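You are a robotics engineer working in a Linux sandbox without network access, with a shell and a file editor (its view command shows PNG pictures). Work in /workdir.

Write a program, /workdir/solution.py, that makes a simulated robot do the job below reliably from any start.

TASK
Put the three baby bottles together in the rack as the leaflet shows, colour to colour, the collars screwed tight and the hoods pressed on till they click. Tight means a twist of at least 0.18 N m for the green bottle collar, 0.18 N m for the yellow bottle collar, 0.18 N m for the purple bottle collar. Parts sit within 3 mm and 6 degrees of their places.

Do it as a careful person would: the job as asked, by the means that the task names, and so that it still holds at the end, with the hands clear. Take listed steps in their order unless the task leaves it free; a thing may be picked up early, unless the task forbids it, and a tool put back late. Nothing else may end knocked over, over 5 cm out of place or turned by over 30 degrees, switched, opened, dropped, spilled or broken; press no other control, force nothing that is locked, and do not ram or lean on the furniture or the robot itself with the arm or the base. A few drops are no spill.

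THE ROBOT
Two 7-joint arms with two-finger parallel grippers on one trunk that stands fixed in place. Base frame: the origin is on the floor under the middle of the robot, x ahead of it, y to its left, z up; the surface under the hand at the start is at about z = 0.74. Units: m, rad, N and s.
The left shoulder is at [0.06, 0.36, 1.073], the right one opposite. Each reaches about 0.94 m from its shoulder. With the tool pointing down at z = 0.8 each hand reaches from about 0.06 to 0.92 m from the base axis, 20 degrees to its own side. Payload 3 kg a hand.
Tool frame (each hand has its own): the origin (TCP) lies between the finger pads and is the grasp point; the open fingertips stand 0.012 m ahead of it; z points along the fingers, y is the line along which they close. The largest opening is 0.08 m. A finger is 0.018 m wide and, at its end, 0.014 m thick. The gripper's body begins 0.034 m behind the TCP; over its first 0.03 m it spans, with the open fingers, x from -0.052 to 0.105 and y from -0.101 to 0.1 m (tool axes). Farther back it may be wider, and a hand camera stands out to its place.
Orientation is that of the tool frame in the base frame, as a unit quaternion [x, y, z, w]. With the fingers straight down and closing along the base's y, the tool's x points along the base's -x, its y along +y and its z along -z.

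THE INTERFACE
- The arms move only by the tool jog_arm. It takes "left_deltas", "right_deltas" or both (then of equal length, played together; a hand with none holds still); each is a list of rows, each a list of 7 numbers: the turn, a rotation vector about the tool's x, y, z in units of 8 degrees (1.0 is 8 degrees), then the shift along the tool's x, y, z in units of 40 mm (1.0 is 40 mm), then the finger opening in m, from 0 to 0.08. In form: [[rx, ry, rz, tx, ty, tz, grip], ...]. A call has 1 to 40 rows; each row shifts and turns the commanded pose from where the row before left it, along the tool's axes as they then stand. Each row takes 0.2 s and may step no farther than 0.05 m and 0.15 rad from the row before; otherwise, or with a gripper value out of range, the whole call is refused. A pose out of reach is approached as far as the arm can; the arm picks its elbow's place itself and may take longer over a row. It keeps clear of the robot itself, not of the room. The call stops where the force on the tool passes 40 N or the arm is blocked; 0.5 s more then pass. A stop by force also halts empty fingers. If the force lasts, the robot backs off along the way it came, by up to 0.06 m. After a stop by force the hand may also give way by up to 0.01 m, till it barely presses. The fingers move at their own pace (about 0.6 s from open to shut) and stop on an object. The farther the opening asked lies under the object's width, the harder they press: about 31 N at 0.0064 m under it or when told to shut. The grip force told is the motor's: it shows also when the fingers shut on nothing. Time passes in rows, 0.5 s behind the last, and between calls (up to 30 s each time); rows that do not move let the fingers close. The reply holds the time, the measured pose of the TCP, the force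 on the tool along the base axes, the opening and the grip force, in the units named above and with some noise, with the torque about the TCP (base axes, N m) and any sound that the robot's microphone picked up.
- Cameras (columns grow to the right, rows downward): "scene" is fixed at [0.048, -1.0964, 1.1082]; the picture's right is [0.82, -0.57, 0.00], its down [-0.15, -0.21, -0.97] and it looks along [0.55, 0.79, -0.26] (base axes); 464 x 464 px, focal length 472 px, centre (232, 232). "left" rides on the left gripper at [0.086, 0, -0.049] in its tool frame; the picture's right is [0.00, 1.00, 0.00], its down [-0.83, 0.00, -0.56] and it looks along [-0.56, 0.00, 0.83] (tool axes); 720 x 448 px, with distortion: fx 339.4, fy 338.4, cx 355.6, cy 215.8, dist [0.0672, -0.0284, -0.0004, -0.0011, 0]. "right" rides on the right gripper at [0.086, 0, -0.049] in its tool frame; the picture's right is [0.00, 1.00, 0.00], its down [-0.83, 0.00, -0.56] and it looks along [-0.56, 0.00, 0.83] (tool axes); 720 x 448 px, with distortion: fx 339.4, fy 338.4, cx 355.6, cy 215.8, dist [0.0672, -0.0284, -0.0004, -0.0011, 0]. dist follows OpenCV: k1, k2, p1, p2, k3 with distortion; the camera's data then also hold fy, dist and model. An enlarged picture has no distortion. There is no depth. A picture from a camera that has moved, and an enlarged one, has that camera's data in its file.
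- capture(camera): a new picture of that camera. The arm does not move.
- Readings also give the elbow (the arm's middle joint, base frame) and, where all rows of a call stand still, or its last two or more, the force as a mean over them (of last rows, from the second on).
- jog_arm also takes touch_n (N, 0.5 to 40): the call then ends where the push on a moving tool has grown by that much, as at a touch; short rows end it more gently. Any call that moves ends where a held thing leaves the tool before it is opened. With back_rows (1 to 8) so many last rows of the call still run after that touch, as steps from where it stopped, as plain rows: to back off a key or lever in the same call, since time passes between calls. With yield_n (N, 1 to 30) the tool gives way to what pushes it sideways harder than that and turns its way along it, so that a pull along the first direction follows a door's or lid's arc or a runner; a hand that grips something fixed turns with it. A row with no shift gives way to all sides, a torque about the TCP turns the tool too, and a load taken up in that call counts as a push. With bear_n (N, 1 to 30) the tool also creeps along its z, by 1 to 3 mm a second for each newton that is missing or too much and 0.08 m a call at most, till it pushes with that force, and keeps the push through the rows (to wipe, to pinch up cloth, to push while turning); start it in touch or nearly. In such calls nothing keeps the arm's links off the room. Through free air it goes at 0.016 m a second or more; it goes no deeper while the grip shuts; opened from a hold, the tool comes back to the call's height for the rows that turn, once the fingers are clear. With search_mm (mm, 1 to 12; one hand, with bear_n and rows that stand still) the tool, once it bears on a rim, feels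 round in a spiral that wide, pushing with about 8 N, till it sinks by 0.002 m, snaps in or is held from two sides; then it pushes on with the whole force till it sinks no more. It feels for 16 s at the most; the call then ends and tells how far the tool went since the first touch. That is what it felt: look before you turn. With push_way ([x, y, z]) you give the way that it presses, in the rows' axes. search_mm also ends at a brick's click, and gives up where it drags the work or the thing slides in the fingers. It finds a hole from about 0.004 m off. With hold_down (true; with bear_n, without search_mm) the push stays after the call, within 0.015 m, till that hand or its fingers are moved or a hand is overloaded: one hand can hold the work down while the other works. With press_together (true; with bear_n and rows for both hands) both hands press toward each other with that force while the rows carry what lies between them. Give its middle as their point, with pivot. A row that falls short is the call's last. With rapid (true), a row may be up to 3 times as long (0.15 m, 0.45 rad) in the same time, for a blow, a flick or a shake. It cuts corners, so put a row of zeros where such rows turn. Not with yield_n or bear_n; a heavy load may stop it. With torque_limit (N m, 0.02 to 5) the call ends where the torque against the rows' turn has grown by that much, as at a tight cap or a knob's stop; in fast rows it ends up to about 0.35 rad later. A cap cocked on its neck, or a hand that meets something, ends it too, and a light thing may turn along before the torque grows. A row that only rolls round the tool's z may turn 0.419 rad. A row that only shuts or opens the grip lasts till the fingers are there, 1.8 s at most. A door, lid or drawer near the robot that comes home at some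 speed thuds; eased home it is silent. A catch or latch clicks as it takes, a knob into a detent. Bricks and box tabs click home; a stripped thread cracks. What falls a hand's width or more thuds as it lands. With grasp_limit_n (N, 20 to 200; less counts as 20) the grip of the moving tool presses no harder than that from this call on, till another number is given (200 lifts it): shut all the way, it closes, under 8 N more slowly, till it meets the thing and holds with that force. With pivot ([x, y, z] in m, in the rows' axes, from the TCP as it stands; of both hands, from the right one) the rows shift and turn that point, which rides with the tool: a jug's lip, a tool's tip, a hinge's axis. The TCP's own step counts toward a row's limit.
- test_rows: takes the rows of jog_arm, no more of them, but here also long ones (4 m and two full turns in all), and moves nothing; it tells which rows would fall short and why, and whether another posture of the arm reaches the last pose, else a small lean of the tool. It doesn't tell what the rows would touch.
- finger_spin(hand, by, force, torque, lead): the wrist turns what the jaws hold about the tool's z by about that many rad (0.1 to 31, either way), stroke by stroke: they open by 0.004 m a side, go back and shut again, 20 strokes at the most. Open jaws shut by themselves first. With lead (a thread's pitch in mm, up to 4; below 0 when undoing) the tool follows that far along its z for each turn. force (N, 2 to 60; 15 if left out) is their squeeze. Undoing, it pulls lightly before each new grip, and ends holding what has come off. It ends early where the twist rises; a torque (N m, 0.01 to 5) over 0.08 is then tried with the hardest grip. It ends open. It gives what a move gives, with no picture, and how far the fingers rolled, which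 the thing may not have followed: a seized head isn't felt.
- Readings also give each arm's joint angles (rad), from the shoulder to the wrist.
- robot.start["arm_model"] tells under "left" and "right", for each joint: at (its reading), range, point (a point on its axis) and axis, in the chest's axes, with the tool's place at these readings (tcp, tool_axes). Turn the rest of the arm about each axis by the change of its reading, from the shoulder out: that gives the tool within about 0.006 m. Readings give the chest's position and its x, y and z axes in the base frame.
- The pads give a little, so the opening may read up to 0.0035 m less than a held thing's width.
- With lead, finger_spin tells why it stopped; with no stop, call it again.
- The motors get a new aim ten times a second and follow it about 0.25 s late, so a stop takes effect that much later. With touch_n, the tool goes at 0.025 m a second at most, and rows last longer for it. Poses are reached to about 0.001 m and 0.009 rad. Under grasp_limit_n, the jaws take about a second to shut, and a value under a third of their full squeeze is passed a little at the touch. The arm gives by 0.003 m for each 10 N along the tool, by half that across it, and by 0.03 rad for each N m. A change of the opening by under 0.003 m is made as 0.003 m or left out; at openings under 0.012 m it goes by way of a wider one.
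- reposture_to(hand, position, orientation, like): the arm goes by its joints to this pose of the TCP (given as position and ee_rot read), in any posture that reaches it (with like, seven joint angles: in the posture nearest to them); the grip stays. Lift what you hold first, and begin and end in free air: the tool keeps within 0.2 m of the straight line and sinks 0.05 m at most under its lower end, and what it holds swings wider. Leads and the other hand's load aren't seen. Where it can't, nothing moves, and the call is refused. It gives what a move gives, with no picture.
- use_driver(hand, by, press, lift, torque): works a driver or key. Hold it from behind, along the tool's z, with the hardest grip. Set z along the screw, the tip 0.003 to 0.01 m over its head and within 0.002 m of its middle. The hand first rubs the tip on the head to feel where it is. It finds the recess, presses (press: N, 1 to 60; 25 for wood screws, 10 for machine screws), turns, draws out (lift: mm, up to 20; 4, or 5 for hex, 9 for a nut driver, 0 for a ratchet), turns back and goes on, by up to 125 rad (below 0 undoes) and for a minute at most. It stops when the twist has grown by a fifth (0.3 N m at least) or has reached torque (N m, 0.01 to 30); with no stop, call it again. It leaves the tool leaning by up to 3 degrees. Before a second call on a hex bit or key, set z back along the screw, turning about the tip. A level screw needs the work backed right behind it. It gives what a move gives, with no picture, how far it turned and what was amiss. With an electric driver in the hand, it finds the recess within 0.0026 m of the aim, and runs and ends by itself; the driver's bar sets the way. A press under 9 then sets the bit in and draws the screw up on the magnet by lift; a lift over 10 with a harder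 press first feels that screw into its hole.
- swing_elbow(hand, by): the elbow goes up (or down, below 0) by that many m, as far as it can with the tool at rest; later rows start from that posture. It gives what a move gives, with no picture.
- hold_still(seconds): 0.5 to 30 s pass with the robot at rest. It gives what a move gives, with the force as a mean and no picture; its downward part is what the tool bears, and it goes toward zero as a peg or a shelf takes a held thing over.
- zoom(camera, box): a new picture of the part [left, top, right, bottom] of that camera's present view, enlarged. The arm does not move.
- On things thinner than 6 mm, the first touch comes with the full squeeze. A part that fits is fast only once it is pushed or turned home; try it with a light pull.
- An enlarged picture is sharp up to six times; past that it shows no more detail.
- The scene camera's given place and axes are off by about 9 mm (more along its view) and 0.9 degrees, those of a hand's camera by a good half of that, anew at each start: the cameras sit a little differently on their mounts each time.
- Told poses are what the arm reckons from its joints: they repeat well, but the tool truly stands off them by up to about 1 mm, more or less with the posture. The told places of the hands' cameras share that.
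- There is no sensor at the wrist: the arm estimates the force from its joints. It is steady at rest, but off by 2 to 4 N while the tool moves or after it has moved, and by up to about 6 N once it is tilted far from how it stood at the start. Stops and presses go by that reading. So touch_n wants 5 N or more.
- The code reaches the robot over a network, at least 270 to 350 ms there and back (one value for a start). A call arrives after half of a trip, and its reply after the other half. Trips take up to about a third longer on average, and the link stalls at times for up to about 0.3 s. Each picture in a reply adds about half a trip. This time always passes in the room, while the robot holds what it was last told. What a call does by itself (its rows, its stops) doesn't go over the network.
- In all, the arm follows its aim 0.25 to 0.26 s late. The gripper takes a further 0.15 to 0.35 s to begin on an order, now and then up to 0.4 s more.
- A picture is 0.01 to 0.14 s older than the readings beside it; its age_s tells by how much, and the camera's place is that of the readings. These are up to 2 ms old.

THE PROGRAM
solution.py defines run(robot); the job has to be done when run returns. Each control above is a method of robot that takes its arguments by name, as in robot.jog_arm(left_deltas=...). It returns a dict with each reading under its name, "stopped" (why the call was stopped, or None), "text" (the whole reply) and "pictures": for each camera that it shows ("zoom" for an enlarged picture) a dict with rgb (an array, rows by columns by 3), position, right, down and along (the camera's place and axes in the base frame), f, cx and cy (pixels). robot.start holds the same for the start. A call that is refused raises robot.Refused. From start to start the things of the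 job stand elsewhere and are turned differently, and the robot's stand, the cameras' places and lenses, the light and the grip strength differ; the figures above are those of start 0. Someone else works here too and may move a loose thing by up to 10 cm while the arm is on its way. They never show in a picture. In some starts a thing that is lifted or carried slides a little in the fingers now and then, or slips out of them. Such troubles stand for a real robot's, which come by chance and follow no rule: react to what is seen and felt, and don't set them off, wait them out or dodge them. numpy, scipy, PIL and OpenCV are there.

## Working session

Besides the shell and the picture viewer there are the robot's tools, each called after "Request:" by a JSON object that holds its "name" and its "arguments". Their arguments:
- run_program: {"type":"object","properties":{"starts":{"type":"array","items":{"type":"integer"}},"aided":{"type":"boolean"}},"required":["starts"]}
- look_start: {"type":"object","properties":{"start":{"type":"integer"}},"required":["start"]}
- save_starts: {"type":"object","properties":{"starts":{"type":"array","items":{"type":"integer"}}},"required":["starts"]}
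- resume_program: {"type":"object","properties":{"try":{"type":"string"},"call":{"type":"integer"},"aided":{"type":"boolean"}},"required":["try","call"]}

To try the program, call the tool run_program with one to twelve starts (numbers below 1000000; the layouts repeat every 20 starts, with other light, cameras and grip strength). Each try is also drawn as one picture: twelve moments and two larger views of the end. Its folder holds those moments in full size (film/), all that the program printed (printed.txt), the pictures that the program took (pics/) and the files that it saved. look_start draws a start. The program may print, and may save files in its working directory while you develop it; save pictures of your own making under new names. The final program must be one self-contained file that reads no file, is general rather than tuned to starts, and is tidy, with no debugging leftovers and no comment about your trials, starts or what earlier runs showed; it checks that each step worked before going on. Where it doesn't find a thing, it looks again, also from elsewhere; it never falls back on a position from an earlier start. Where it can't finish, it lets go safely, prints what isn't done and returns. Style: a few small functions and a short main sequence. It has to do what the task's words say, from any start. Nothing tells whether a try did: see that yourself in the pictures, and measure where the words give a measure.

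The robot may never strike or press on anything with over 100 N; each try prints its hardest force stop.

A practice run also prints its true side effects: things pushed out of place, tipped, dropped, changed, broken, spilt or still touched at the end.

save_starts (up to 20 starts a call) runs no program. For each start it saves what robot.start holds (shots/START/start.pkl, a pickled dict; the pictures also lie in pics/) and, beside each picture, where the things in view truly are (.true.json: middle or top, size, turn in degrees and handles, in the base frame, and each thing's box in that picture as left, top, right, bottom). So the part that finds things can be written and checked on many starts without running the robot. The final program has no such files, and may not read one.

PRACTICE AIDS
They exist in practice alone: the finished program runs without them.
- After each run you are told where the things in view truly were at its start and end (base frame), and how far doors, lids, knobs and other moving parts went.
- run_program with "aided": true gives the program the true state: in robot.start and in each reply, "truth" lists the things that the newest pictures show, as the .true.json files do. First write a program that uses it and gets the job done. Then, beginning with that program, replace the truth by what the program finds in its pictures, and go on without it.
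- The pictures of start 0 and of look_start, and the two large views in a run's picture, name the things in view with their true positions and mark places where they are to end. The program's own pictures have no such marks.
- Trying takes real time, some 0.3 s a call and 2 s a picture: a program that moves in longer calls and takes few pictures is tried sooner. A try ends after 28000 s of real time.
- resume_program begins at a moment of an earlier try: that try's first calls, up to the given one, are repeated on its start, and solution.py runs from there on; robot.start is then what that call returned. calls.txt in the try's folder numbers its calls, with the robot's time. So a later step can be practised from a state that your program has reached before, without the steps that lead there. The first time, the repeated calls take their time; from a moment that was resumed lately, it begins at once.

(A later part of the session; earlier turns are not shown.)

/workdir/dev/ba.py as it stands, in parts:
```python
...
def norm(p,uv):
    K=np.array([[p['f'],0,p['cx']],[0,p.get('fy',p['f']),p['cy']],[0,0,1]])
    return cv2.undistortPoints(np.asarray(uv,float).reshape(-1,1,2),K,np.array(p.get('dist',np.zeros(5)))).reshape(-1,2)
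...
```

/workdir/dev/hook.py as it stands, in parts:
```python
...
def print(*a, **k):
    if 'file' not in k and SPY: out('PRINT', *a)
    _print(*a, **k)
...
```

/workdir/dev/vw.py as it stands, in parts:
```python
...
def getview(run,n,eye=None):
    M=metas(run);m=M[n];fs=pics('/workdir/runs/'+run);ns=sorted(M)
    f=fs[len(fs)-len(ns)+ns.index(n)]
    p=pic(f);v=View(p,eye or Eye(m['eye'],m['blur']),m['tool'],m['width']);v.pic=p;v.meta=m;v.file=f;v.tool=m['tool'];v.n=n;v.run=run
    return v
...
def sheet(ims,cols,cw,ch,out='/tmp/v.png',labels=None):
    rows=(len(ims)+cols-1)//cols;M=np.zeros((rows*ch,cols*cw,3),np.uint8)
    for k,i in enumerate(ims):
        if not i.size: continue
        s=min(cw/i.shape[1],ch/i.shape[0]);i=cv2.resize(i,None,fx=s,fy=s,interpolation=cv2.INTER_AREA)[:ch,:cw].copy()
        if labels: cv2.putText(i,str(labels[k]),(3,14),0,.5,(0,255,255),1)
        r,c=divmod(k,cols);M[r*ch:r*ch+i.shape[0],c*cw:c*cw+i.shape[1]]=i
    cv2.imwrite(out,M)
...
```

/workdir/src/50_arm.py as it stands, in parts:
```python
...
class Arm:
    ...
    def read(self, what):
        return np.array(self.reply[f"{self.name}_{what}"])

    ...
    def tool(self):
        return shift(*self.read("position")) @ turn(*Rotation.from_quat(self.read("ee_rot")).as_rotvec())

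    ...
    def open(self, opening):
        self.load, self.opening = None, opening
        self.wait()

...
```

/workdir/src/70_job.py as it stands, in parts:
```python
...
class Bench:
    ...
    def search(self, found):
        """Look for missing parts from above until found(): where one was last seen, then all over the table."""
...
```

View /tmp/v.png

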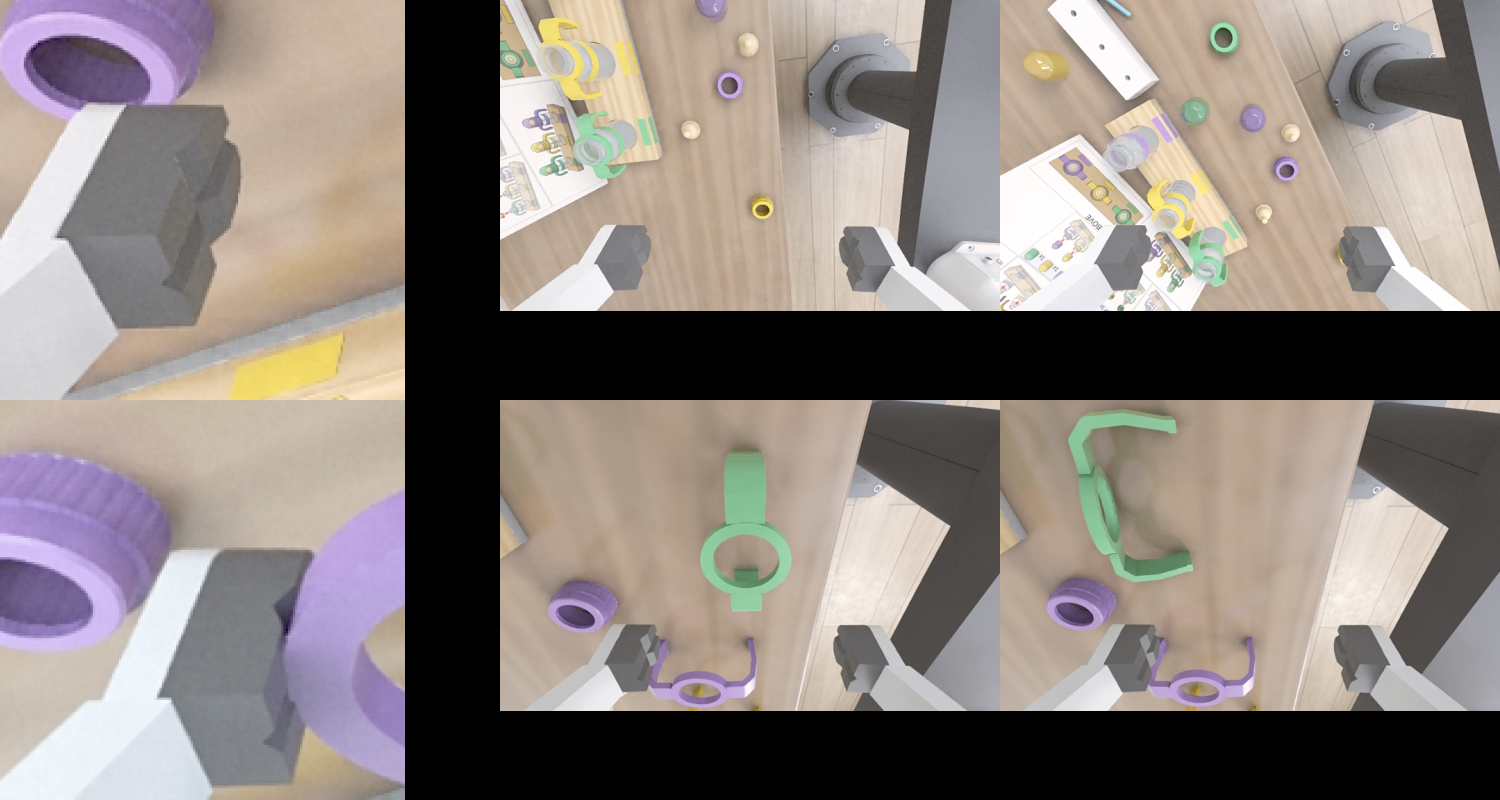

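```bash
cd /workdir; grep -n "ring" runs/026_start56/log.txt | cut -c1-220 | tail -22; python dev/vw.py 026_start56 132 -f
```

```text
27:[123 222s] PRINT Trouble: the green ring isn't where it was
28:[132 238s] follow green ring [438.  -52.9 759. ] sup 0.72 seen 1.00 pic 132 err [-0.   0.1  1. ] tilt 70.4/70 yaw 88.2/88.0
30:[134 242s] PRINT Trouble: the hand met something over the green ring
31:[138 246s] follow green ring [437.8 -52.8 759. ] sup 0.71 seen 1.00 pic 138 err [-0.2  0.2  1. ] tilt 70.2/70 yaw 88.2/88.0
33:[140 250s] PRINT Trouble: the hand met something over the green ring
34:[144 254s] follow green ring [437.2 -53.2 758.9] sup 0.71 seen 1.00 pic 144 err [ 0.2 -0.2  0.9] tilt 70.4/70 yaw 88.4/88.0
36:[146 258s] PRINT Trouble: the hand met something over the green ring
37:[150 261s] follow green ring [436.4 -53.7 759. ] sup 0.71 seen 1.00 pic 150 err [0.4 0.3 1. ] tilt 70.3/70 yaw 88.7/89.0
39:[152 266s] PRINT Trouble: the hand met something over the green ring
40:[156 273s] follow yellow ring [398.2 236.9 765. ] sup 0.77 seen 1.00 pic 156 err [ 0.2 -0.1 -0. ] tilt 0.0/0 yaw 143.1/143.0
41:[162 282s] picked yellow ring right [143.    0.1] w 50.9
42:[165 287s] grip yellow ring [-0.2  0.3  0.3] lean 0.3 sup 0.87/0.74 pic 165 err [ 0.1 -0.3 -0.3] tilt 0.4/0 yaw 90.3/90.0 | before err [ 0.4 -0.4  0. ] tilt 0.2/0 yaw 90.2/90.0 [90.2 -0.1] w 50.9
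45:[173 300s] inspect yellow ring off [0.8 0.2 0. ] sup 0.65 seen 1.00 pic 173 err [0.2 0.1 0. ] tilt 0.0/0 yaw 89.4/89.0
46:[176 304s] follow purple ring [414.8 114.5 765. ] sup 0.84 seen 1.00 pic 176 err [-0.2  0.5  0. ] tilt 0.0/0 yaw 1.1/-179.0
47:[182 314s] picked purple ring right [1.1 0.2] w 51.3
48:[185 319s] grip purple ring [-0.5  0.3  0.6] lean 0.1 sup 0.85/0.87 pic 185 err [ 0.7 -0.4  0.1] tilt 0.3/0 yaw 89.5/-90.0 | before err [ 1.  -0.9  0.7] tilt 0.4/0 yaw 89.6/-90.0 [89.7  0. ] w 51.3
51:[194 331s] inspect purple ring off [ 0.1  0.2 -0. ] sup 0.72 seen 1.00 pic 194 err [-0.1 -0.6  0. ] tilt 0.0/0 yaw 90.1/-90.0
99:[401 660s] handles yellow ring [ 592.8 -199.1  827. ] sup 0.45 seen 1.00 pic 401 err [-0.2 -0.1 -0. ] tilt 0.0/0 yaw 79.9/80.0
100:[410 677s] handles yellow ring [ 591.7 -201.   827. ] sup 0.47 seen 1.00 pic 410 err [-0.3 -0.  -0. ] tilt 0.0/0 yaw 89.8/-90.0
113:[484 803s] handles purple ring [ 595.3 -324.2  827. ] sup 0.43 seen 1.00 pic 484 err [ 0.3 -0.2 -0. ] tilt 0.0/0 yaw 33.5/-146.0
114:[493 818s] handles purple ring [ 592.4 -326.7  827. ] sup 0.47 seen 1.00 pic 493 err [ 0.4  0.3 -0. ] tilt 0.0/0 yaw 90.2/90.0
129:[539 893s] PRINT Not done: the green bottle, from its ring on
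```

View /tmp/v.png

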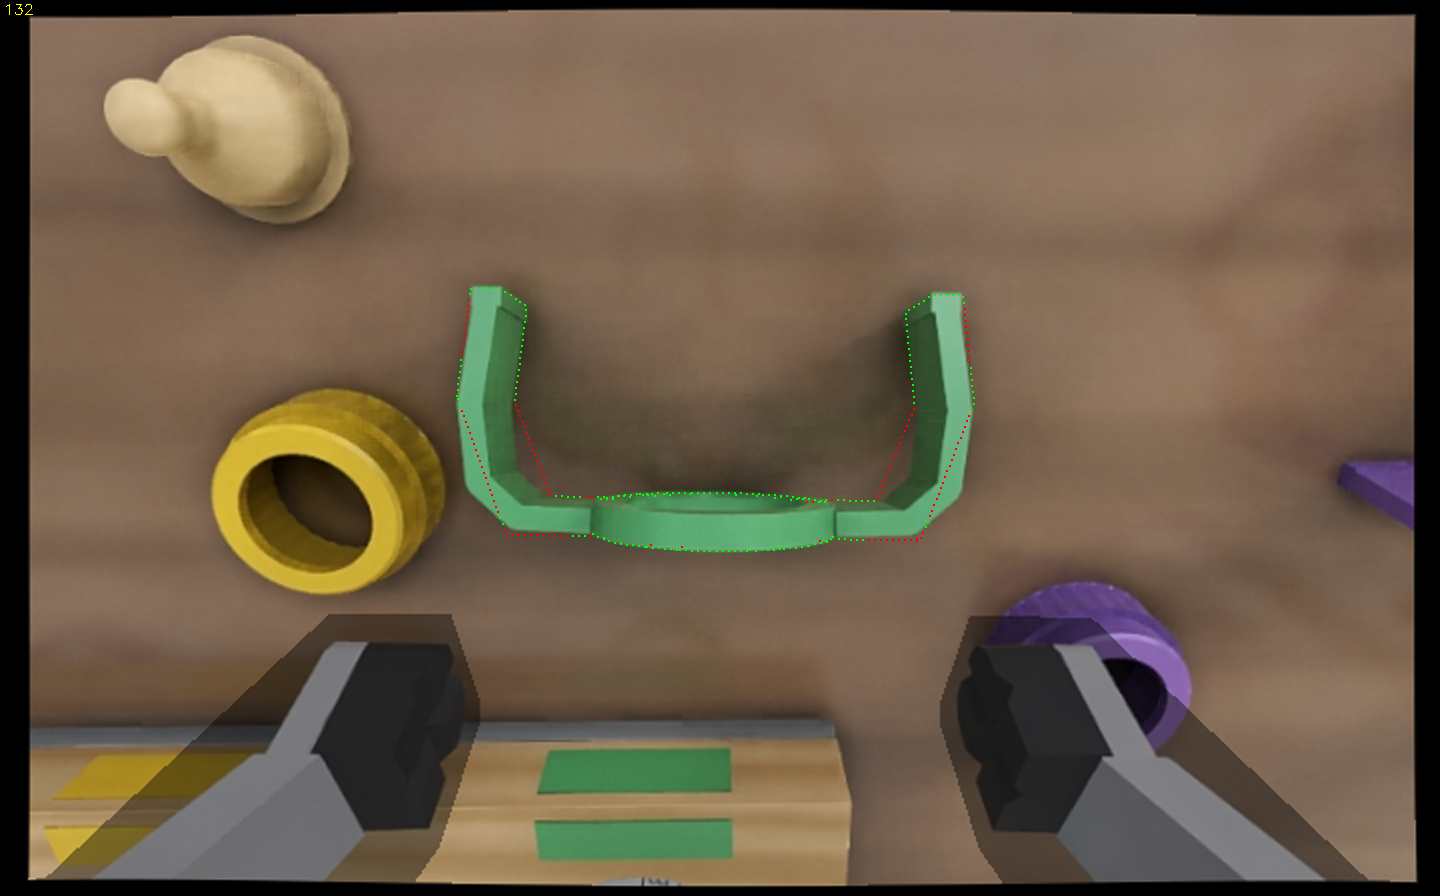

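```bash
cd /workdir; for s in 44 57 58; do echo == $s; cut -c1-200 runs/026_start$s/log.txt | grep -B5 -A1 "PRINT" | awk '!s[substr($0,index($0,"]"))]++' | head -60; done
```

```text
== 44
[30 75s] survey 18 [] [('rack', array([ 690.7, -199.5])), ('leaflet', array([ 848., -166.])), ('stand', array([ 714.4, -509.7]))] [(array([-0.1, -4.3,  4.9]), array([-2.6, -4.4, -0. ])), (array([-5.9,
[32 85s] PRINT Trouble: there is no way to take the beige teat
[36 94s] follow green bottle [644.6 201.2 799. ] sup 0.89 seen 1.00 pic 36 err [0.6 1.2 0. ] tilt 0.0/0
--
[215 384s] picked blue straw right [-15.1  -0.8] w 5.5
[218 389s] grip blue straw [-0.2  0.2 -0.4] lean -0.2 sup 0.97/0.96 pic 218 err [0.2 0.8 0.3] tilt 80.3/81 | before err [ 0.1  0.5 -0.1] tilt 80.0/81 [30.   0.2] w 5.5
[220 393s]   STOP stopped in row 6 (right hand): touch [] {'touch_n': 6} [0.5047, -0.0173, 0.7603] [0.8, -0.4, 0.1] 0.0055
[222 396s] passed blue straw right [29.9  0.1] w 47.9
[225 402s] follow blue straw [493.9  -6.9 751.7] sup 0.99 seen 0.99 pic 225 err [-1.1  1.1 -0.3] tilt 79.3/80
[225 402s] PRINT Trouble: the blue straw isn't where it was
[229 407s] follow blue straw [493.8  -6.8 751.5] sup 0.99 seen 0.99 pic 229 err [-1.2  1.2 -0.5] tilt 79.4/80
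[294 525s] picked blue straw right [-46.5   0.3] w 5.7
[297 534s] grip blue straw [-0.9 -0.1  0.2] lean -0.1 sup 0.99/0.99 pic 297 err [-1.4 -0.3 -0.4] tilt 79.9/79 | before err [-0.5 -0.  -0.1] tilt 80.0/79 [210.2   1. ] w 5.7
[299 538s]   STOP stopped in row 6 (right hand): touch [] {'touch_n': 6} [0.5042, -0.0172, 0.7603] [0.9, -0.7, 1.7] 0.0057
[301 542s] passed blue straw right [209.7   0.8] w 48.1
[304 544s] follow blue straw [497.4 -13.7 751.6] sup 0.99 seen 0.99 pic 304 err [-0.6  0.3 -0.4] tilt 79.7/80
[308 551s] PRINT Trouble: the jaws stopped at 0 mm on the blue straw
[311 554s]   test right hand would fall short: row 2 (row 2: joint 6 at its end (1 is at the shoulder); short by 0.022 m and 0.0 rad; another posture of the arm reaches the last pose)
[312 554s]   test right hand would fall short: row 1, 2 (row 1: joint 6 at its end (1 is at the shoulder); short by 0.014 m and 0.052 rad; another posture of the arm reaches the last pose)
[315 557s] follow blue straw [495.4  -1.7 752.4] sup 0.99 seen 0.99 pic 315 err [-0.6  0.3  0.4] tilt 78.9/80
[319 561s] follow blue straw [495.6  -1.4 751.9] sup 0.99 seen 0.99 pic 319 err [-0.4  0.6 -0.1] tilt 79.7/80
[371 639s] entry [ 0.   0.2 -6.3] F [ 0.2 -1.8 -0.8]
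[372 641s]   STOP stopped in row 7 (right hand): touch [] {'touch_n': 8} [0.6915, -0.1994, 0.8919] [-0.8, -2.0, -1.2] 0.0256
[372 641s] depth [-0.3  0.3 -7.2] F [-0.8 -2.  -1.2]
[373 643s] depth [ 0.  -0.7  1.1] F [-0.8 -1.2  1.2]
[376 646s] inspect beige teat off [0.8 1.8 0. ] sup 0.95 seen 0.99 pic 376 err [ 0.7 -0.  -0. ] tilt 0.0/0
[380 657s] follow green collar [ 514.3 -372.7  750. ] sup 0.99 seen 0.99 pic 380 err [0.3 0.3 0. ] tilt 0.0/0
[588 986s] grip SLID yellow hood [-0.9  0.3  0.8] lean -2.1 sup 0.79/0.93 pic 588 err [-0.1  0.2 -0.8] tilt 2.1/0 | before err [-0.1  0.1  0. ] tilt 0.5/0 [14.9 -0. ] w 44.9
[590 990s] entry [ 0.2  0.2 -9.6] F [ 0.1 -3.2 -0.8]
[591 993s]   STOP stopped in row 6 (right hand): touch [] {'touch_n': 6} [0.6917, -0.198, 0.8983] [-0.9, -1.9, 0.4] 0.0477
[592 995s]   note None ['heard: snap'] {'bear_n': 22, 'grasp_limit_n': 22} [0.6938, -0.1984, 0.8891] [-3.1, -3.5, 23.4] 0.0477
[597 1000s] inspect yellow hood off [ 1.  -0.3  0. ] sup 0.46 seen 0.99 pic 597 err [-0.6 -0.4 -0. ] tilt 0.0/0
[598 1005s] PRINT Not done: the purple bottle, from its teat on
[598 1005s] end real 1296 cpu 31
== 57
[30 79s] survey 18 [] [('rack', array([ 741.1, -250.5])), ('leaflet', array([ 896., -262.])), ('stand', array([ 765. , -561.1]))] [(array([ 3.9, -0.3,  6.2]), array([-2.8,  1.3, -2.9])), (array([ 0.4,
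[31 90s] PRINT Trouble: there is no way to take the blue straw
[35 110s] follow green bottle [722.7  79.  799. ] sup 0.88 seen 1.00 pic 35 err [ 0.7 -0.   0. ] tilt 0.0/0
--
[180 345s] picked blue straw right [20.2 23.3] w 10.4
[183 350s] grip blue straw [-1. -0. -0.] lean -0.3 sup 1.00/0.74 pic 183 err [ 0.1  1.  -0.6] tilt 0.3/0 | before err [0.2 0.3 0.2] tilt 0.1/0 [104.9 -56.6] w 10.4
[187 359s] entry [ 0.6 -0.1 -4. ] F [ 0.8 -1.1  3. ]
[188 361s] depth [-1.   0.1 -0.6] F [ 1.  -1.8  8.3]
[193 367s] inspect blue straw off [0.9 0.5 0. ] sup 1.00 seen 0.99 pic 193 err [0.  0.7 0. ] tilt 0.0/0
[197 380s] follow beige teat [ 610.9 -227.   759. ] sup 0.99 seen 0.99 pic 197 err [-0.1  0.   0. ] tilt 0.0/0
[305 555s] grip green hood [-0.1 -0.6 -0.3] lean 0.2 sup 0.80/0.86 pic 305 err [-0.6 -0.3  0. ] tilt 0.5/0 | before err [-0.9  0.  -0.3] tilt 0.2/0 [15.1  0.2] w 44.8
[309 562s] entry [-0.4  0.5 -4.1] F [-0.7  0.6  2.3]
[310 564s]   STOP stopped in row 8 (right hand): touch [] {'touch_n': 6} [0.7407, -0.1258, 0.8903] [-1.4, -0.2, 3.3] 0.0474
[311 567s]   note None ['heard: snap'] {'bear_n': 22, 'grasp_limit_n': 22} [0.7423, -0.1257, 0.8855] [-3.7, 0.0, 21.3] 0.047
[317 573s] inspect green hood off [ 0.1 -0.1  0. ] sup 0.52 seen 0.99 pic 317 err [-0.1 -0.1  0. ] tilt 0.0/0
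[318 579s] PRINT Not done: the yellow bottle, from its straw on
[318 579s] PRINT Not done: the purple bottle, from its straw on
[318 579s] end real 744 cpu 37
== 58
[207 368s]   STOP stopped in row 6 (right hand): touch [] {'touch_n': 6} [0.3173, 0.0046, 0.7595] [-1.6, 0.4, 0.0] 0.0059
[209 371s] passed blue straw right [119.3   0.3] w 48.4
[212 378s] follow blue straw [320.7  -0.7 751.8] sup 0.99 seen 0.99 pic 212 err [ 0.7  0.3 -0.2] tilt 79.6/80
[218 386s] picked blue straw right [-60.2 -34.8] w 10.9
[220 389s]   STOP stopped in row 5 (right hand): the held thing left the tool [] {} [0.3471, -0.0471, 0.9565] [-0.4, 1.5, -0.4] 0.0
[220 389s] PRINT Trouble: the blue straw left the fingers
[227 403s] follow blue straw [ 483.3 -555.6  752.5] sup 1.00 seen 0.83 pic 227 err [ 0.3 -1.6  0.5] tilt 81.3/80
[233 412s] picked blue straw right [102.6  -1.5] w 10.9
[235 416s] grip blue straw [-0.1 -0.2  0.7] lean -1.2 sup 0.91/0.98 pic 235 err [-0.5 -0.1  0.2] tilt 79.0/78 | before err [-0.8 -0.   1.4] tilt 80.2/78 [29.8 -0.4] w 10.9
[237 419s]   STOP stopped in row 3 (right hand): touch [] {'touch_n': 6} [0.3643, -0.0345, 0.7728] [-0.1, 1.4, -1.4] 0.0109
[239 422s] passed blue straw right [30.3 -0.1] w 48.0
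[242 424s] follow blue straw [315.7 -55.  750.4] sup 0.21 seen 0.99 pic 242 err [-4.3 -6.  -7.6] tilt 80.4/73
[242 424s] PRINT Trouble: the blue straw isn't where it was
[270 492s] follow blue straw [365.  -39.  773.1] sup 0.12 seen 0.99 pic 270 err [14.   6.  21.1] tilt 57.6/80
[297 557s] follow blue straw [365.1 -38.5 773.1] sup 0.11 seen 0.99 pic 297 err [14.1  6.5 21.1] tilt 58.0/80
[324 624s] follow blue straw [365.  -38.5 773.1] sup 0.12 seen 0.99 pic 324 err [14.   6.5 21.1] tilt 57.9/80
[351 690s] follow blue straw [365.1 -38.4 773.1] sup 0.12 seen 0.99 pic 351 err [14.1  6.6 21.1] tilt 58.1/80
[378 755s] follow blue straw [364.8 -38.7 773.1] sup 0.12 seen 0.99 pic 378 err [13.8  6.3 21.1] tilt 57.8/80
[405 821s] follow blue straw [365.3 -38.6 773.2] sup 0.11 seen 0.99 pic 405 err [14.3  6.4 21.2] tilt 58.3/80
[433 886s] follow blue straw [364.9 -38.7 773.2] sup 0.12 seen 0.99 pic 433 err [13.9  6.3 21.2] tilt 57.7/80
[461 951s] follow blue straw [365.  -38.8 773.1] sup 0.12 seen 0.99 pic 461 err [14.   6.2 21.1] tilt 57.6/80
[488 1016s] follow blue straw [364.6 -38.6 773.2] sup 0.12 seen 0.99 pic 488 err [13.6  6.4 21.2] tilt 57.7/80
[515 1081s] follow blue straw [365.1 -38.2 773.1] sup 0.12 seen 0.99 pic 515 err [14.1  6.8 21.1] tilt 58.2/80
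[519 1088s] follow beige teat [ 330.7 -182.5  759. ] sup 0.97 seen 0.99 pic 519 err [1.7 0.5 0. ] tilt 0.0/0
--
[546 1130s] picked green collar right [-89.7   0.1] w 46.8
[549 1136s] grip green collar [-0.5 -0.6 -0.1] lean -0.4 sup 1.00/1.00 pic 549 err [ 1.  -0.4 -0.1] tilt 0.5/0 | before err [ 0.3 -0.1 -0.2] tilt 0.1/0 [29.9  0.1] w 46.8
[551 1140s] entry [ 0.2  0.1 -8.4] F [ 0.4 -0.7 -1. ]
[552 1143s] depth [-0.6 -0.  -1.9] F [-1.6 -1.8  4.2]
[556 1147s] inspect green collar off [3.5 0.7 0. ] sup 0.45 seen 0.99 pic 556 err [ 3.3  0.6 -3. ] tilt 0.0/10
[556 1147s] PRINT Trouble: the green collar doesn't sit in its place
[560 1150s] follow green collar [542.4 -73.  872.9] sup 0.53 seen 0.99 pic 560 err [0.4 0.  0.9] tilt 9.5/10
[566 1160s] picked green collar right [30.4  0.1] w 46.8
[569 1162s] grip green collar [-0.  -0.1 -0.3] lean 0.5 sup 1.00/0.68 pic 569 err [ 0.8 -0.2  0.7] tilt 0.5/1 | before err [ 0.7 -0.1  0.5] tilt 0.2/1 [30.   9.7] w 46.8
[571 1166s] entry [ 0.1 -0.2 -9.3] F [-0.1 -1.2  0.5]
[572 1169s] depth [-0.5 -0.4 -2.5] F [-0.9  1.1  5.6]
[576 1173s] inspect green collar off [4.4 1.1 0. ] sup 0.36 seen 0.99 pic 576 err [ 4.2  1.  -3. ] tilt 0.0/11
[584 1187s] follow green collar [543.  -73.  872.6] sup 0.53 seen 0.99 pic 584 err [ 1.  -0.   0.6] tilt 10.6/11
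[695 1363s] grip SLID green hood [ 1.7 -0.1 -1.9] lean 0.4 sup 0.85/0.83 pic 695 err [-1.7 -0.8  2. ] tilt 0.4/0 | before err [-0.4  0.1  0.1] tilt 0.2/0 [30.1  0.3] w 45.6
[699 1370s] entry [-0.1  0.6 -3.5] F [1.1 1.  0.2]
[700 1371s]   STOP stopped in row 3 (right hand): touch [] {'touch_n': 6} [0.543, -0.0733, 0.8975] [-0.8, 0.6, -0.6] 0.0484
[701 1374s]   note None ['heard: snap'] {'bear_n': 22, 'grasp_limit_n': 22} [0.5457, -0.0724, 0.8887] [-1.9, -3.5, 24.2] 0.0484
[706 1378s] inspect green hood off [ 1.3 -0.3  0. ] sup 0.50 seen 0.99 pic 706 err [ 0.5 -0.   0. ] tilt 0.0/0
[707 1384s] PRINT Not done: the yellow bottle, from its straw on
[707 1384s] PRINT Not done: the purple bottle, from its straw on
[707 1384s] end real 1313 cpu 112
```

```bash
cd /workdir; for s in 52 59; do echo == $s; cut -c1-200 runs/026_start$s/log.txt | grep -B4 -A3 "PRINT" | awk '!s[substr($0,index($0,"]"))]++' | head -40; done; echo; grep -B14 "doesn't go into" runs/026_start46/log.txt | cut -c1-200
```

```text
== 52
[128 246s] inspect yellow bottle off [0.8 0.5 0. ] sup 0.53 seen 1.00 pic 128 err [ 0.2 -0.5 -0. ] tilt 0.0/0
[134 258s] follow purple bottle [836.5 283.2 799. ] sup 0.88 seen 1.00 pic 134 err [0.5 0.2 0. ] tilt 0.0/0
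[140 267s] picked purple bottle left [0.  0.1] w 34.9
[141 269s]   STOP stopped in row 4 (left hand): the held thing left the tool [] {} [0.7912, 0.2512, 0.9233] [-1.0, -1.1, -0.7] 0.0
[141 269s] PRINT Trouble: the purple bottle left the fingers
[154 292s] follow purple bottle [837.6 282.5 799. ] sup 0.89 seen 1.00 pic 154 err [0.6 0.5 0. ] tilt 0.0/0
[160 302s] picked purple bottle left [-0.  -0.3] w 34.6
[162 305s] grip SLID purple bottle [ 0.7 -1.7 -0.6] lean 0.3 sup 0.74/0.77 pic 162 err [ 0.7 -1.1  0.2] tilt 0.7/0 | before err [ 1.7 -0.2 -0.4] tilt 0.3/0 [-29.7  -0.2] w 34.6
--
[288 504s] inspect blue straw off [-0.5 -0.4 -0. ] sup 0.48 seen 0.67 pic 288 err [ 0.4 -1.1 -0. ] tilt 0.0/0
[293 515s] follow blue straw [ 748.7 -616.6  752. ] sup 0.99 seen 0.99 pic 293 err [ 0.7 -0.6 -0. ] tilt 79.4/80
[299 524s] picked blue straw right [-41.7  -1.1] w 5.6
[300 526s]   STOP stopped in row 5 (right hand): the held thing left the tool [] {} [0.7168, -0.6189, 0.8132] [0.6, 0.5, 0.8] 0.0
[300 526s] PRINT Trouble: the blue straw left the fingers
[310 548s] follow blue straw [ 769.4 -648.2  751.9] sup 0.98 seen 0.99 pic 310 err [ 0.4 -1.2 -0.1] tilt 79.0/80
[316 558s] picked blue straw right [160.9 -24.5] w 10.8
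[319 564s] grip blue straw [-0.4 -0.6  0.3] lean -1.1 sup 0.99/0.99 pic 319 err [ 0.4 -0.5  0.1] tilt 1.3/1 | before err [-0.6 -0.2 -0.1] tilt 0.3/1 [15.3 54.6] w 10.8
[323 574s] depth [ -1.2   1.1 -37.1] F [-0.3 -1.   2.7]
[324 575s] depth [ -1.8   1.9 -33.6] F [-0.6 -1.1  2.4]
[326 589s] depth [ -1.9   1.  -29.5] F [-0.8 -0.7  2.8]
[329 604s] depth [ -1.7   1.3 -24. ] F [-0.6 -0.4  2. ]
[330 605s] PRINT Trouble: the blue straw doesn't go into its place
[334 611s] grip blue straw [-0.5 -0.6 -0.4] lean 0.0 sup 1.00/0.99 pic 334 err [ 0.  -0.9  0.7] tilt 80.0/81 | before err [-0.3 -0.2  0.5] tilt 80.0/81 [-29.7 -25.5] w 10.8
[336 615s]   STOP stopped in row 6 (right hand): touch [] {'touch_n': 6} [0.6056, -0.647, 0.7615] [1.9, 0.9, 0.6] 0.0108
[338 618s] passed blue straw right [-30.4 -25.5] w 47.9
== 59
[41 97s] picked beige teat left [-14.9  -0.1] w 23.4
[43 100s] grip SLID beige teat [ 0.9  0.7 -0.5] lean 1.4 sup 0.82/0.02 pic 43 err [-0.1  1.5  0.2] tilt 1.5/0 | before err [-0.5  0.8 -0.3] tilt 0.3/0 [-60.1  -0.2] w 23.4
[45 104s]   STOP stopped in row 7 (left hand): touch [] {'touch_n': 6} [0.3006, -0.0998, 0.7552] [0.7, 0.7, -0.6] 0.0234
[47 107s] passed beige teat left [-60.1   1.6] w 52.6
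[48 115s] PRINT Trouble: there is no way to take the blue straw
[51 134s] follow green bottle [583.7 101.6 799. ] sup 0.88 seen 1.00 pic 51 err [-0.3  0.6  0. ] tilt 0.0/0
[57 143s] picked green bottle right [45.2  0. ] w 35.1
[60 145s] grip green bottle [-0.5  0.4 -0.1] lean -0.3 sup 0.59/0.69 pic 60 err [0.8 0.2 0.4] tilt 0.2/0 | before err [ 0.9 -0.2  0.3] tilt 0.4/0 [29.9 -0.2] w 35.1
--
[289 494s] depth [-0.2 -0.3  0.8] F [ 0.5 -1.2  2.3]
[292 496s] inspect beige teat off [-0.6  0.   0. ] sup 0.96 seen 0.99 pic 292 err [-0.2  0.3  0. ] tilt 0.0/0
[295 500s] follow beige teat [ 300.9 -100.   759. ] sup 0.95 seen 0.99 pic 295 err [-0.1  1.   0. ] tilt 0.1/0
[301 509s]   STOP stopped in row 3 (right hand): the held thing left the tool [] {} [0.3005, -0.1004, 0.78] [0.1, -1.1, 0.4] 0.0215
[301 509s] PRINT Trouble: the beige teat left the fingers
[306 514s] follow beige teat [331.8  -4.8 759. ] sup 0.92 seen 0.99 pic 306 err [-0.2  1.2  0. ] tilt 0.0/0
[312 522s] picked beige teat right [60.1  0.2] w 23.0
[315 526s] grip beige teat [ 0.6 -0.3 -0.5] lean -0.2 sup 0.80/0.51 pic 315 err [0.9 0.1 0.1] tilt 0.2/0 | before err [ 1.4  0.7 -0.4] tilt 0.1/0 [29.7  0.1] w 23.0

[381 664s] follow beige teat [502.4  -3.3 759. ] sup 0.92 seen 0.99 pic 381 err [ 0.4 -1.3  0. ] tilt 0.0/0
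[387 674s] picked beige teat right [14.7  0. ] w 22.6
[390 677s] grip SLID beige teat [ 5.5 -0.7 -4.9] lean 3.9 sup 0.63/0.37 pic 390 err [-3.9 -2.7  4.5] tilt 4.0/0 | before err [-0.  -1.  -0.3] tilt 0.3/0 [14.9 -0.1] w 23.2
[394 683s] entry [-0.1 -0.4 -4.9] F [-1.2 -2.   2.3]
[395 684s]   STOP stopped in row 4 (right hand): touch [] {'touch_n': 8} [0.5952, -0.2721, 0.8941] [-0.3, -1.6, 4.0] 0.0237
[395 684s] depth [ -0.9  -1.2 -14.2] F [-0.3 -1.6  4. ]
[396 686s]   STOP stopped in row 4 (right hand): touch [] {'touch_n': 10} [0.5953, -0.2719, 0.8937] [-2.0, -0.6, 7.3] 0.0234
[396 686s] depth [ -1.   -1.4 -13.8] F [-2.  -0.6  7.3]
[397 703s]   note None ['the right tool went since the first touch: [0.0018, 0.0004, -0.0004]'] {'bear_n': 8, 'search_mm': 3} [0.5971, -0.2716, 0.8932] [-1.6, -1.0, 7.3] 0.0242
[399 706s]   STOP stopped in row 4 (right hand): touch [] {'touch_n': 10} [0.5974, -0.2721, 0.8937] [-1.5, -0.5, 4.6] 0.0234
[399 706s] depth [ -3.2  -1.2 -13.8] F [-1.5 -0.5  4.6]
[401 725s]   note None ['the right tool went since the first touch: [0.0002, 0.0004, -0.0008]'] {'bear_n': 8, 'search_mm': 3} [0.5947, -0.2725, 0.8932] [-0.9, -1.6, 5.4] 0.0242
[403 728s]   STOP stopped in row 4 (right hand): touch [] {'touch_n': 10} [0.5956, -0.2722, 0.8938] [-0.6, -1.5, 5.5] 0.0234
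[403 728s] depth [ -1.3  -1.  -13.9] F [-0.6 -1.5  5.5]
[404 729s] PRINT Trouble: the beige teat doesn't go into its place
```

```bash
cd /workdir; python - <<'E'
import re,glob,numpy as np
rows=[]
for f in sorted(glob.glob('runs/026_start*/log.txt')):
    for l in open(f):
        m=re.search(r'\[(\d+) .*\] grip( SLID)? (\w+) (\w+) \[(.*?)\] lean (\S+) sup (\S+)/(\S+) .*?err \[(.*?)\] tilt (\S+?)/(\S+).*before err \[(.*?)\] tilt (\S+?)/(\S+)',l)
        if m:
            v=lambda s:np.array(list(map(float,s.split())))
            rows.append((f[14:16],m[1],m[4],v(m[5]),float(m[6]),m[7],m[8],v(m[9]),v(m[12]),float(m[13]),float(m[14])))
for k in ('bottle','ring','straw','teat','collar','hood'):
    R=[r for r in rows if r[2]==k]
    print(k,len(R),'before err rms',np.sqrt(np.mean([r[8]**2 for r in R],0)).round(2),'after',np.sqrt(np.mean([r[7]**2 for r in R],0)).round(2), 'meas',np.sqrt(np.mean([r[3]**2 for r in R],0)).round(2))
    for r in R:
        if np.linalg.norm(r[8])>2 or abs(r[9]-r[10])>1.5 or np.linalg.norm(r[3])>2.5: print('   ',r[0],r[1],'meas',r[3],r[4],r[5],r[6],'after',r[7],'before',r[8],r[9],r[10])
E
grep -h "passed its limit" runs/026_start*/log.txt | cut -c1-220 | sed 's/(the readings are from after the stop)//' | head -30
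```

```text
bottle 59 before err rms [0.8  0.74 1.23] after [0.81 0.77 0.44] meas [0.52 0.56 1.17]
    46 44 meas [ 1.7 -0.3  5.2] 0.5 0.65 0.66 after [-0.8 -0.3  0. ] before [ 0.5 -0.7  5.2] 0.3 1.0
    49 44 meas [ 0.4 -0.   0.7] -0.0 0.69 0.70 after [-2.   3.5 -0.1] before [-1.9  3.2  0.7] 0.2 0.0
    52 119 meas [-0.1  0.3  6.4] -0.1 0.48 0.70 after [ 0.4 -0.5  0.9] before [ 0.4 -0.6  7.3] 0.3 0.0
ring 41 before err rms [0.63 0.77 0.53] after [0.69 0.76 0.6 ] meas [0.47 0.47 0.55]
    46 160 meas [-0.3 -0.1 -0.4] -0.1 0.78 0.81 after [ 0.  -1.8 -0.5] before [-0.  -2.1 -0.9] 0.4 0.0
    47 199 meas [-0.2  0.3  0.5] 0.2 0.87 0.84 after [-2.4  0.1 -0.5] before [-2.5 -0.2 -0. ] 0.3 0.0
straw 44 before err rms [1.12 0.8  0.83] after [0.78 0.87 0.74] meas [0.56 0.4  1.09]
    47 273 meas [-0. -0.  0.] -0.0 0.73 0.57 after [ 0.5 -1.5 -1.3] before [ 0.5 -1.5 -1.3] 0.5 4.0
    49 351 meas [ 0.1  0.4 -0. ] 0.3 0.96 1.00 after [1.4 1.2 0.1] before [1.8 0.7 0.2] 0.3 2.0
    51 223 meas [1.1 0.8 3. ] -3.4 0.95 1.00 after [0.  1.5 0.4] before [-2.3 -0.9  3. ] 0.7 1.0
    51 261 meas [0.1 0.4 0.9] 0.6 0.94 0.99 after [0.3 1.8 0.4] before [0.1 1.3 1.1] 0.3 2.0
    52 260 meas [-0.  -0.1  0.3] 0.6 0.98 1.00 after [-0.1 -0.4 -0.7] before [-0.2 -0.3 -0.5] 0.3 2.0
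    53 293 meas [ 0.6 -0.2  1.3] 0.4 0.99 1.00 after [ 0.7  0.4 -0.8] before [0.5 0.6 0.7] 0.4 2.0
    58 205 meas [ 0.7 -0.4  1.4] 0.3 1.00 0.99 after [-0.1  1.4 -0.5] before [-0.9  1.8  1. ] 80.2 81.0
    58 235 meas [-0.1 -0.2  0.7] -1.2 0.91 0.98 after [-0.5 -0.1  0.2] before [-0.8 -0.   1.4] 80.2 78.0
    59 229 meas [0.5 0.3 0.1] -0.5 1.00 0.95 after [-1.3  0.3  0.7] before [-0.8  0.   1. ] 79.9 78.0
    59 245 meas [-2.2  0.1  5.6] -5.6 0.87 1.00 after [ 0.9  1.3 -1. ] before [-5.6 -2.9  1.5] 0.2 6.0
    59 264 meas [-0.   0.4  0.4] 1.0 0.96 1.00 after [ 0.4  0.8 -0.1] before [0.6 0.5 0.1] 0.3 2.0
teat 28 before err rms [0.88 0.72 0.96] after [1.24 0.94 1.49] meas [1.78 0.5  1.52]
    41 356 meas [ 2.   0.2 -2. ] -0.6 0.78 0.34 after [-1.1 -0.2  1.4] before [ 1.1 -0.4 -0.6] 0.3 0.0
    44 349 meas [-1.6  0.2  2.3] 1.6 0.70 0.73 after [ 2.2  1.1 -2.8] before [ 0.4 -0.1 -0.5] 0.4 0.0
    46 371 meas [-1.8 -0.4  1.7] 0.8 0.49 0.62 after [ 1.6 -0.8 -2.1] before [-0.5 -1.  -0.4] 0.4 0.0
    46 390 meas [ 5.5 -0.7 -4.9] 3.9 0.63 0.37 after [-3.9 -2.7  4.5] before [-0.  -1.  -0.3] 0.3 0.0
    51 431 meas [ 2.  -1.  -0.3] 2.6 0.71 0.52 after [-0.2  0.7 -0.4] before [ 0.3  2.1 -0.6] 0.7 0.0
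    52 412 meas [ 3.6 -0.9  2.9] 3.9 0.76 0.37 after [-0.8 -1.6  1.7] before [ 1.2 -0.1  4.6] 0.1 0.0
    53 312 meas [0.6 0.5 0.2] 1.9 0.56 0.34 after [ 1.7 -1.1 -1. ] before [ 1.9 -1.6 -0.8] 0.4 0.0
    59 286 meas [-1.5  0.2  2. ] 0.3 0.64 0.87 after [ 2.3  1.3 -1.7] before [0.9 0.4 0.3] 0.4 0.0
    59 340 meas [ 2.9 -0.3 -2.3] -1.1 0.79 0.43 after [-1.8 -1.2  3.1] before [ 1.3 -0.1  0.8] 0.6 1.0
collar 23 before err rms [0.66 0.44 0.38] after [0.68 0.48 0.43] meas [0.34 0.4  0.35]
hood 19 before err rms [0.48 0.72 0.72] after [0.95 0.97 1.34] meas [1.27 0.5  1.18]
    41 628 meas [-1.4 -0.2  2.1] 0.3 0.81 0.84 after [ 1.3  0.7 -1.8] before [-0.2  0.2  0.3] 0.3 0.0
    51 651 meas [-1.7  0.7  2.3] -1.4 0.73 0.89 after [ 1.3  2.5 -2. ] before [0.6 1.5 0.3] 0.3 0.0
    58 695 meas [ 1.7 -0.1 -1.9] 0.4 0.85 0.83 after [-1.7 -0.8  2. ] before [-0.4  0.1  0.1] 0.2 0.0
    59 626 meas [ 3.6 -0.8 -0.4] 1.8 0.80 0.87 after [-1.9 -1.   3. ] before [0.2 1.  2.6] 0.2 0.0
[434 748s]   STOP stopped in row 12 (right hand): the force on the tool passed its limit at 40 N  [] {'bear_n': 26, 'torque_limit': 0.3} [0.5935, -0.0744, 0.8774] [0.0, 0.9, 1.4] 0.0
[436 751s]   STOP stopped in row 1 (right hand): the force on the tool passed its limit at 41 N  [] {'bear_n': 26} [0.5945, -0.0746, 0.8772] [-0.3, 0.5, -0.5] 0.041
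[421 735s]   STOP stopped in row 9 (right hand): the force on the tool passed its limit at 40 N  [] {'bear_n': 26, 'torque_limit': 0.3} [0.6943, -0.0736, 0.8785] [-2.7, -0.8, 0.3] 0.
[423 738s]   STOP stopped in row 1 (right hand): the force on the tool passed its limit at 42 N  [] {'bear_n': 26} [0.6966, -0.0726, 0.8782] [-3.6, -0.7, 2.0] 0.0409
[541 1000s]   STOP stopped in row 12 (right hand): the force on the tool passed its limit at 40 N  [] {'bear_n': 26, 'torque_limit': 0.3} [0.5949, -0.0239, 0.8769] [-1.1, -2.4, 0.5] 
[387 715s]   STOP stopped in row 8 (right hand): the force on the tool passed its limit at 42 N  [] {'bear_n': 26, 'torque_limit': 0.3} [0.7423, -0.023, 0.8768] [-2.6, -1.0, 7.5] 0.0
[454 952s]   STOP stopped in row 8 (right hand): the force on the tool passed its limit at 45 N  [] {'bear_n': 26, 'torque_limit': 0.3} [0.7422, -0.0754, 0.8781] [-0.2, 3.1, 3.5] 0.0
[456 956s]   STOP stopped in row 1 (right hand): the force on the tool passed its limit at 47 N  [] {'bear_n': 26} [0.744, -0.0755, 0.8781] [-2.0, 0.4, 4.6] 0.041
[501 934s]   STOP stopped in row 12 (right hand): the force on the tool passed its limit at 41 N  [] {'bear_n': 26, 'torque_limit': 0.3} [0.591, -0.0221, 0.8758] [-1.6, 0.9, 4.4] 0.0
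[505 939s]   STOP stopped in row 1 (right hand): the force on the tool passed its limit at 40 N  [] {'bear_n': 26} [0.5924, -0.022, 0.8757] [-1.9, -0.3, 6.4] 0.0411
[520 958s]   STOP stopped in row 3 (right hand): the force on the tool passed its limit at 40 N  [] {'bear_n': 26, 'torque_limit': 0.3} [0.5918, -0.0236, 0.8761] [-4.1, -0.1, 5.4] 0.
[387 645s]   STOP stopped in row 6 (right hand): the force on the tool passed its limit at 48 N  [] {'bear_n': 26} [0.5955, -0.1998, 0.8759] [-2.4, 1.1, 3.6] 0.041
[640 1284s]   STOP stopped in row 8 (right hand): the force on the tool passed its limit at 41 N  [] {'bear_n': 26, 'torque_limit': 0.3} [0.5432, -0.0736, 0.8769] [-2.7, -2.6, 0.1] 0
[643 1289s]   STOP stopped in row 1 (right hand): the force on the tool passed its limit at 41 N  [] {'bear_n': 26} [0.544, -0.0729, 0.8771] [-2.4, 0.9, 2.7] 0.0418
[659 1312s]   STOP stopped in row 6 (right hand): the force on the tool passed its limit at 45 N  [] {'bear_n': 26} [0.5442, -0.0724, 0.8758] [-0.5, -0.8, 2.3] 0.0412
[395 656s]   STOP stopped in row 9 (right hand): the force on the tool passed its limit at 40 N  [] {'bear_n': 26, 'torque_limit': 0.3} [0.5427, -0.0231, 0.8791] [-1.0, -0.1, 2.9] 0.
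[397 659s]   STOP stopped in row 1 (right hand): the force on the tool passed its limit at 41 N  [] {'bear_n': 26} [0.544, -0.0223, 0.8785] [-0.4, -1.0, 1.9] 0.041
```

```bash
cd /workdir; grep -h "collar\|teat" runs/026_start58/log.txt | cut -c1-220 | head -22; python - <<'E'
exec(open('/workdir/dev/vw.py').read())
ims=[];L=[]
for run,n in (('026_start58',549),('026_start58',556),('026_start58',560),('026_start58',576),('026_start49',557),('026_start41',505)):
    v=getview(run,n); rgb=np.asarray(v.pic['rgb']).astype('u1')[...,::-1]
    ims.append(cv2.resize(rgb[100:448,200:520],None,fx=2,fy=2,interpolation=cv2.INTER_CUBIC));L.append(n)
    print(n,[(x['name'],x['centre'],x.get('tilt'),x['yaw']) for x in v.meta['truth'] if x['centre'][2]>.8 and np.hypot(*(np.array(x['centre'][:2])-v.tool[:2,3]))<.03])
sheet(ims,3,500,540,labels=L)
E
```

```text
[519 1088s] follow beige teat [ 330.7 -182.5  759. ] sup 0.97 seen 0.99 pic 519 err [1.7 0.5 0. ] tilt 0.0/0
[525 1098s] picked beige teat right [30.1  0. ] w 23.9
[528 1102s] grip beige teat [ 1.   0.1 -0.4] lean -0.7 sup 0.74/0.55 pic 528 err [ 0.2 -0.4  0.4] tilt 1.0/1 | before err [1.3 0.2 0. ] tilt 0.6/1 [30.   0.2] w 23.9
[537 1114s] inspect beige teat off [0.1 0.6 0. ] sup 0.97 seen 0.99 pic 537 err [0.8 1.  0. ] tilt 0.0/0
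[540 1120s] follow green collar [ 345.4 -541.7  750. ] sup 1.00 seen 0.99 pic 540 err [ 0.4 -0.7  0. ] tilt 0.0/0
[546 1130s] picked green collar right [-89.7   0.1] w 46.8
[549 1136s] grip green collar [-0.5 -0.6 -0.1] lean -0.4 sup 1.00/1.00 pic 549 err [ 1.  -0.4 -0.1] tilt 0.5/0 | before err [ 0.3 -0.1 -0.2] tilt 0.1/0 [29.9  0.1] w 46.8
[556 1147s] inspect green collar off [3.5 0.7 0. ] sup 0.45 seen 0.99 pic 556 err [ 3.3  0.6 -3. ] tilt 0.0/10
[556 1147s] PRINT Trouble: the green collar doesn't sit in its place
[560 1150s] follow green collar [542.4 -73.  872.9] sup 0.53 seen 0.99 pic 560 err [0.4 0.  0.9] tilt 9.5/10
[566 1160s] picked green collar right [30.4  0.1] w 46.8
[569 1162s] grip green collar [-0.  -0.1 -0.3] lean 0.5 sup 1.00/0.68 pic 569 err [ 0.8 -0.2  0.7] tilt 0.5/1 | before err [ 0.7 -0.1  0.5] tilt 0.2/1 [30.   9.7] w 46.8
[576 1173s] inspect green collar off [4.4 1.1 0. ] sup 0.36 seen 0.99 pic 576 err [ 4.2  1.  -3. ] tilt 0.0/11
[576 1173s] PRINT Trouble: the green collar doesn't sit in its place
[584 1187s] follow green collar [543.  -73.  872.6] sup 0.53 seen 0.99 pic 584 err [ 1.  -0.   0.6] tilt 10.6/11
[590 1196s] picked green collar right [30.1  0. ] w 46.8
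[592 1200s] grip green collar [ 0.5 -0.2  0.3] lean 0.1 sup 1.00/0.71 pic 592 err [ 0.1 -0.4  0. ] tilt 0.8/1 | before err [ 0.4 -0.1  0.4] tilt 0.8/1 [29.7 10.5] w 46.8
[596 1207s] passed green collar right [30.3 10.5] w 65.7
[599 1209s] follow green collar [ 385.8 -139.8  750.3] sup 0.99 seen 0.99 pic 599 err [0.8 0.2 0.3] tilt 0.8/0
[605 1219s] picked green collar right [44.9  0.4] w 45.9
[608 1222s] grip green collar [-0.4  0.4  0.7] lean -0.5 sup 1.00/1.00 pic 608 err [0.9 0.6 0.1] tilt 1.0/0 | before err [0.9 0.  0.8] tilt 0.9/0 [30.3 -0. ] w 45.9
[616 1234s] inspect green collar off [-1.  -0.9  0. ] sup 0.40 seen 0.99 pic 616 err [0.8 0.  0. ] tilt 0.0/0
549 [('green banded baby bottle', [0.541, -0.074, 0.807], 0, 140.0), ('green handle ring', [0.541, -0.074, 0.827], 0, 90.0), ('bottle teat', [0.541, -0.074, 0.887], 0, -23.0), ('vent straw', [0.541, -0.074, 0.83], 0, -95.0), ('green bottle collar', [0.543, -0.073, 0.937], 0, 157.0)]
556 [('green banded baby bottle', [0.541, -0.074, 0.807], 0, 140.0), ('green handle ring', [0.541, -0.073, 0.827], 0, 91.0), ('bottle teat', [0.542, -0.073, 0.887], 0, -23.0), ('vent straw', [0.542, -0.073, 0.83], 0, -94.0), ('green bottle collar', [0.542, -0.073, 0.872], 10, 157.0)]
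560 [('green banded baby bottle', [0.541, -0.074, 0.807], 0, 140.0), ('green handle ring', [0.541, -0.073, 0.827], 0, 91.0), ('bottle teat', [0.542, -0.073, 0.887], 0, -23.0), ('vent straw', [0.542, -0.073, 0.83], 0, -94.0), ('green bottle collar', [0.542, -0.073, 0.872], 10, 157.0)]
576 [('green banded baby bottle', [0.541, -0.074, 0.807], 0, 140.0), ('green handle ring', [0.541, -0.073, 0.827], 0, 91.0), ('bottle teat', [0.543, -0.073, 0.887], 0, -23.0), ('vent straw', [0.542, -0.073, 0.83], 0, -94.0), ('green bottle collar', [0.542, -0.073, 0.872], 11, 157.0)]
557 [('yellow banded baby bottle', [0.743, -0.198, 0.807], 0, -35.0), ('yellow handle ring', [0.743, -0.199, 0.827], 0, -90.0), ('vent straw', [0.742, -0.199, 0.83], 0, 116.0), ('bottle teat', [0.742, -0.199, 0.887], 0, -29.0), ('yellow bottle collar', [0.742, -0.199, 0.873], 11, 13.0)]
505 [('yellow banded baby bottle', [0.593, -0.199, 0.807], 0, -14.0), ('yellow handle ring', [0.593, -0.198, 0.827], 0, -89.0), ('bottle teat', [0.593, -0.198, 0.887], 0, 148.0), ('vent straw', [0.593, -0.198, 0.83], 0, 92.0), ('yellow bottle collar', [0.593, -0.199, 0.869], 0, -176.0)]
```

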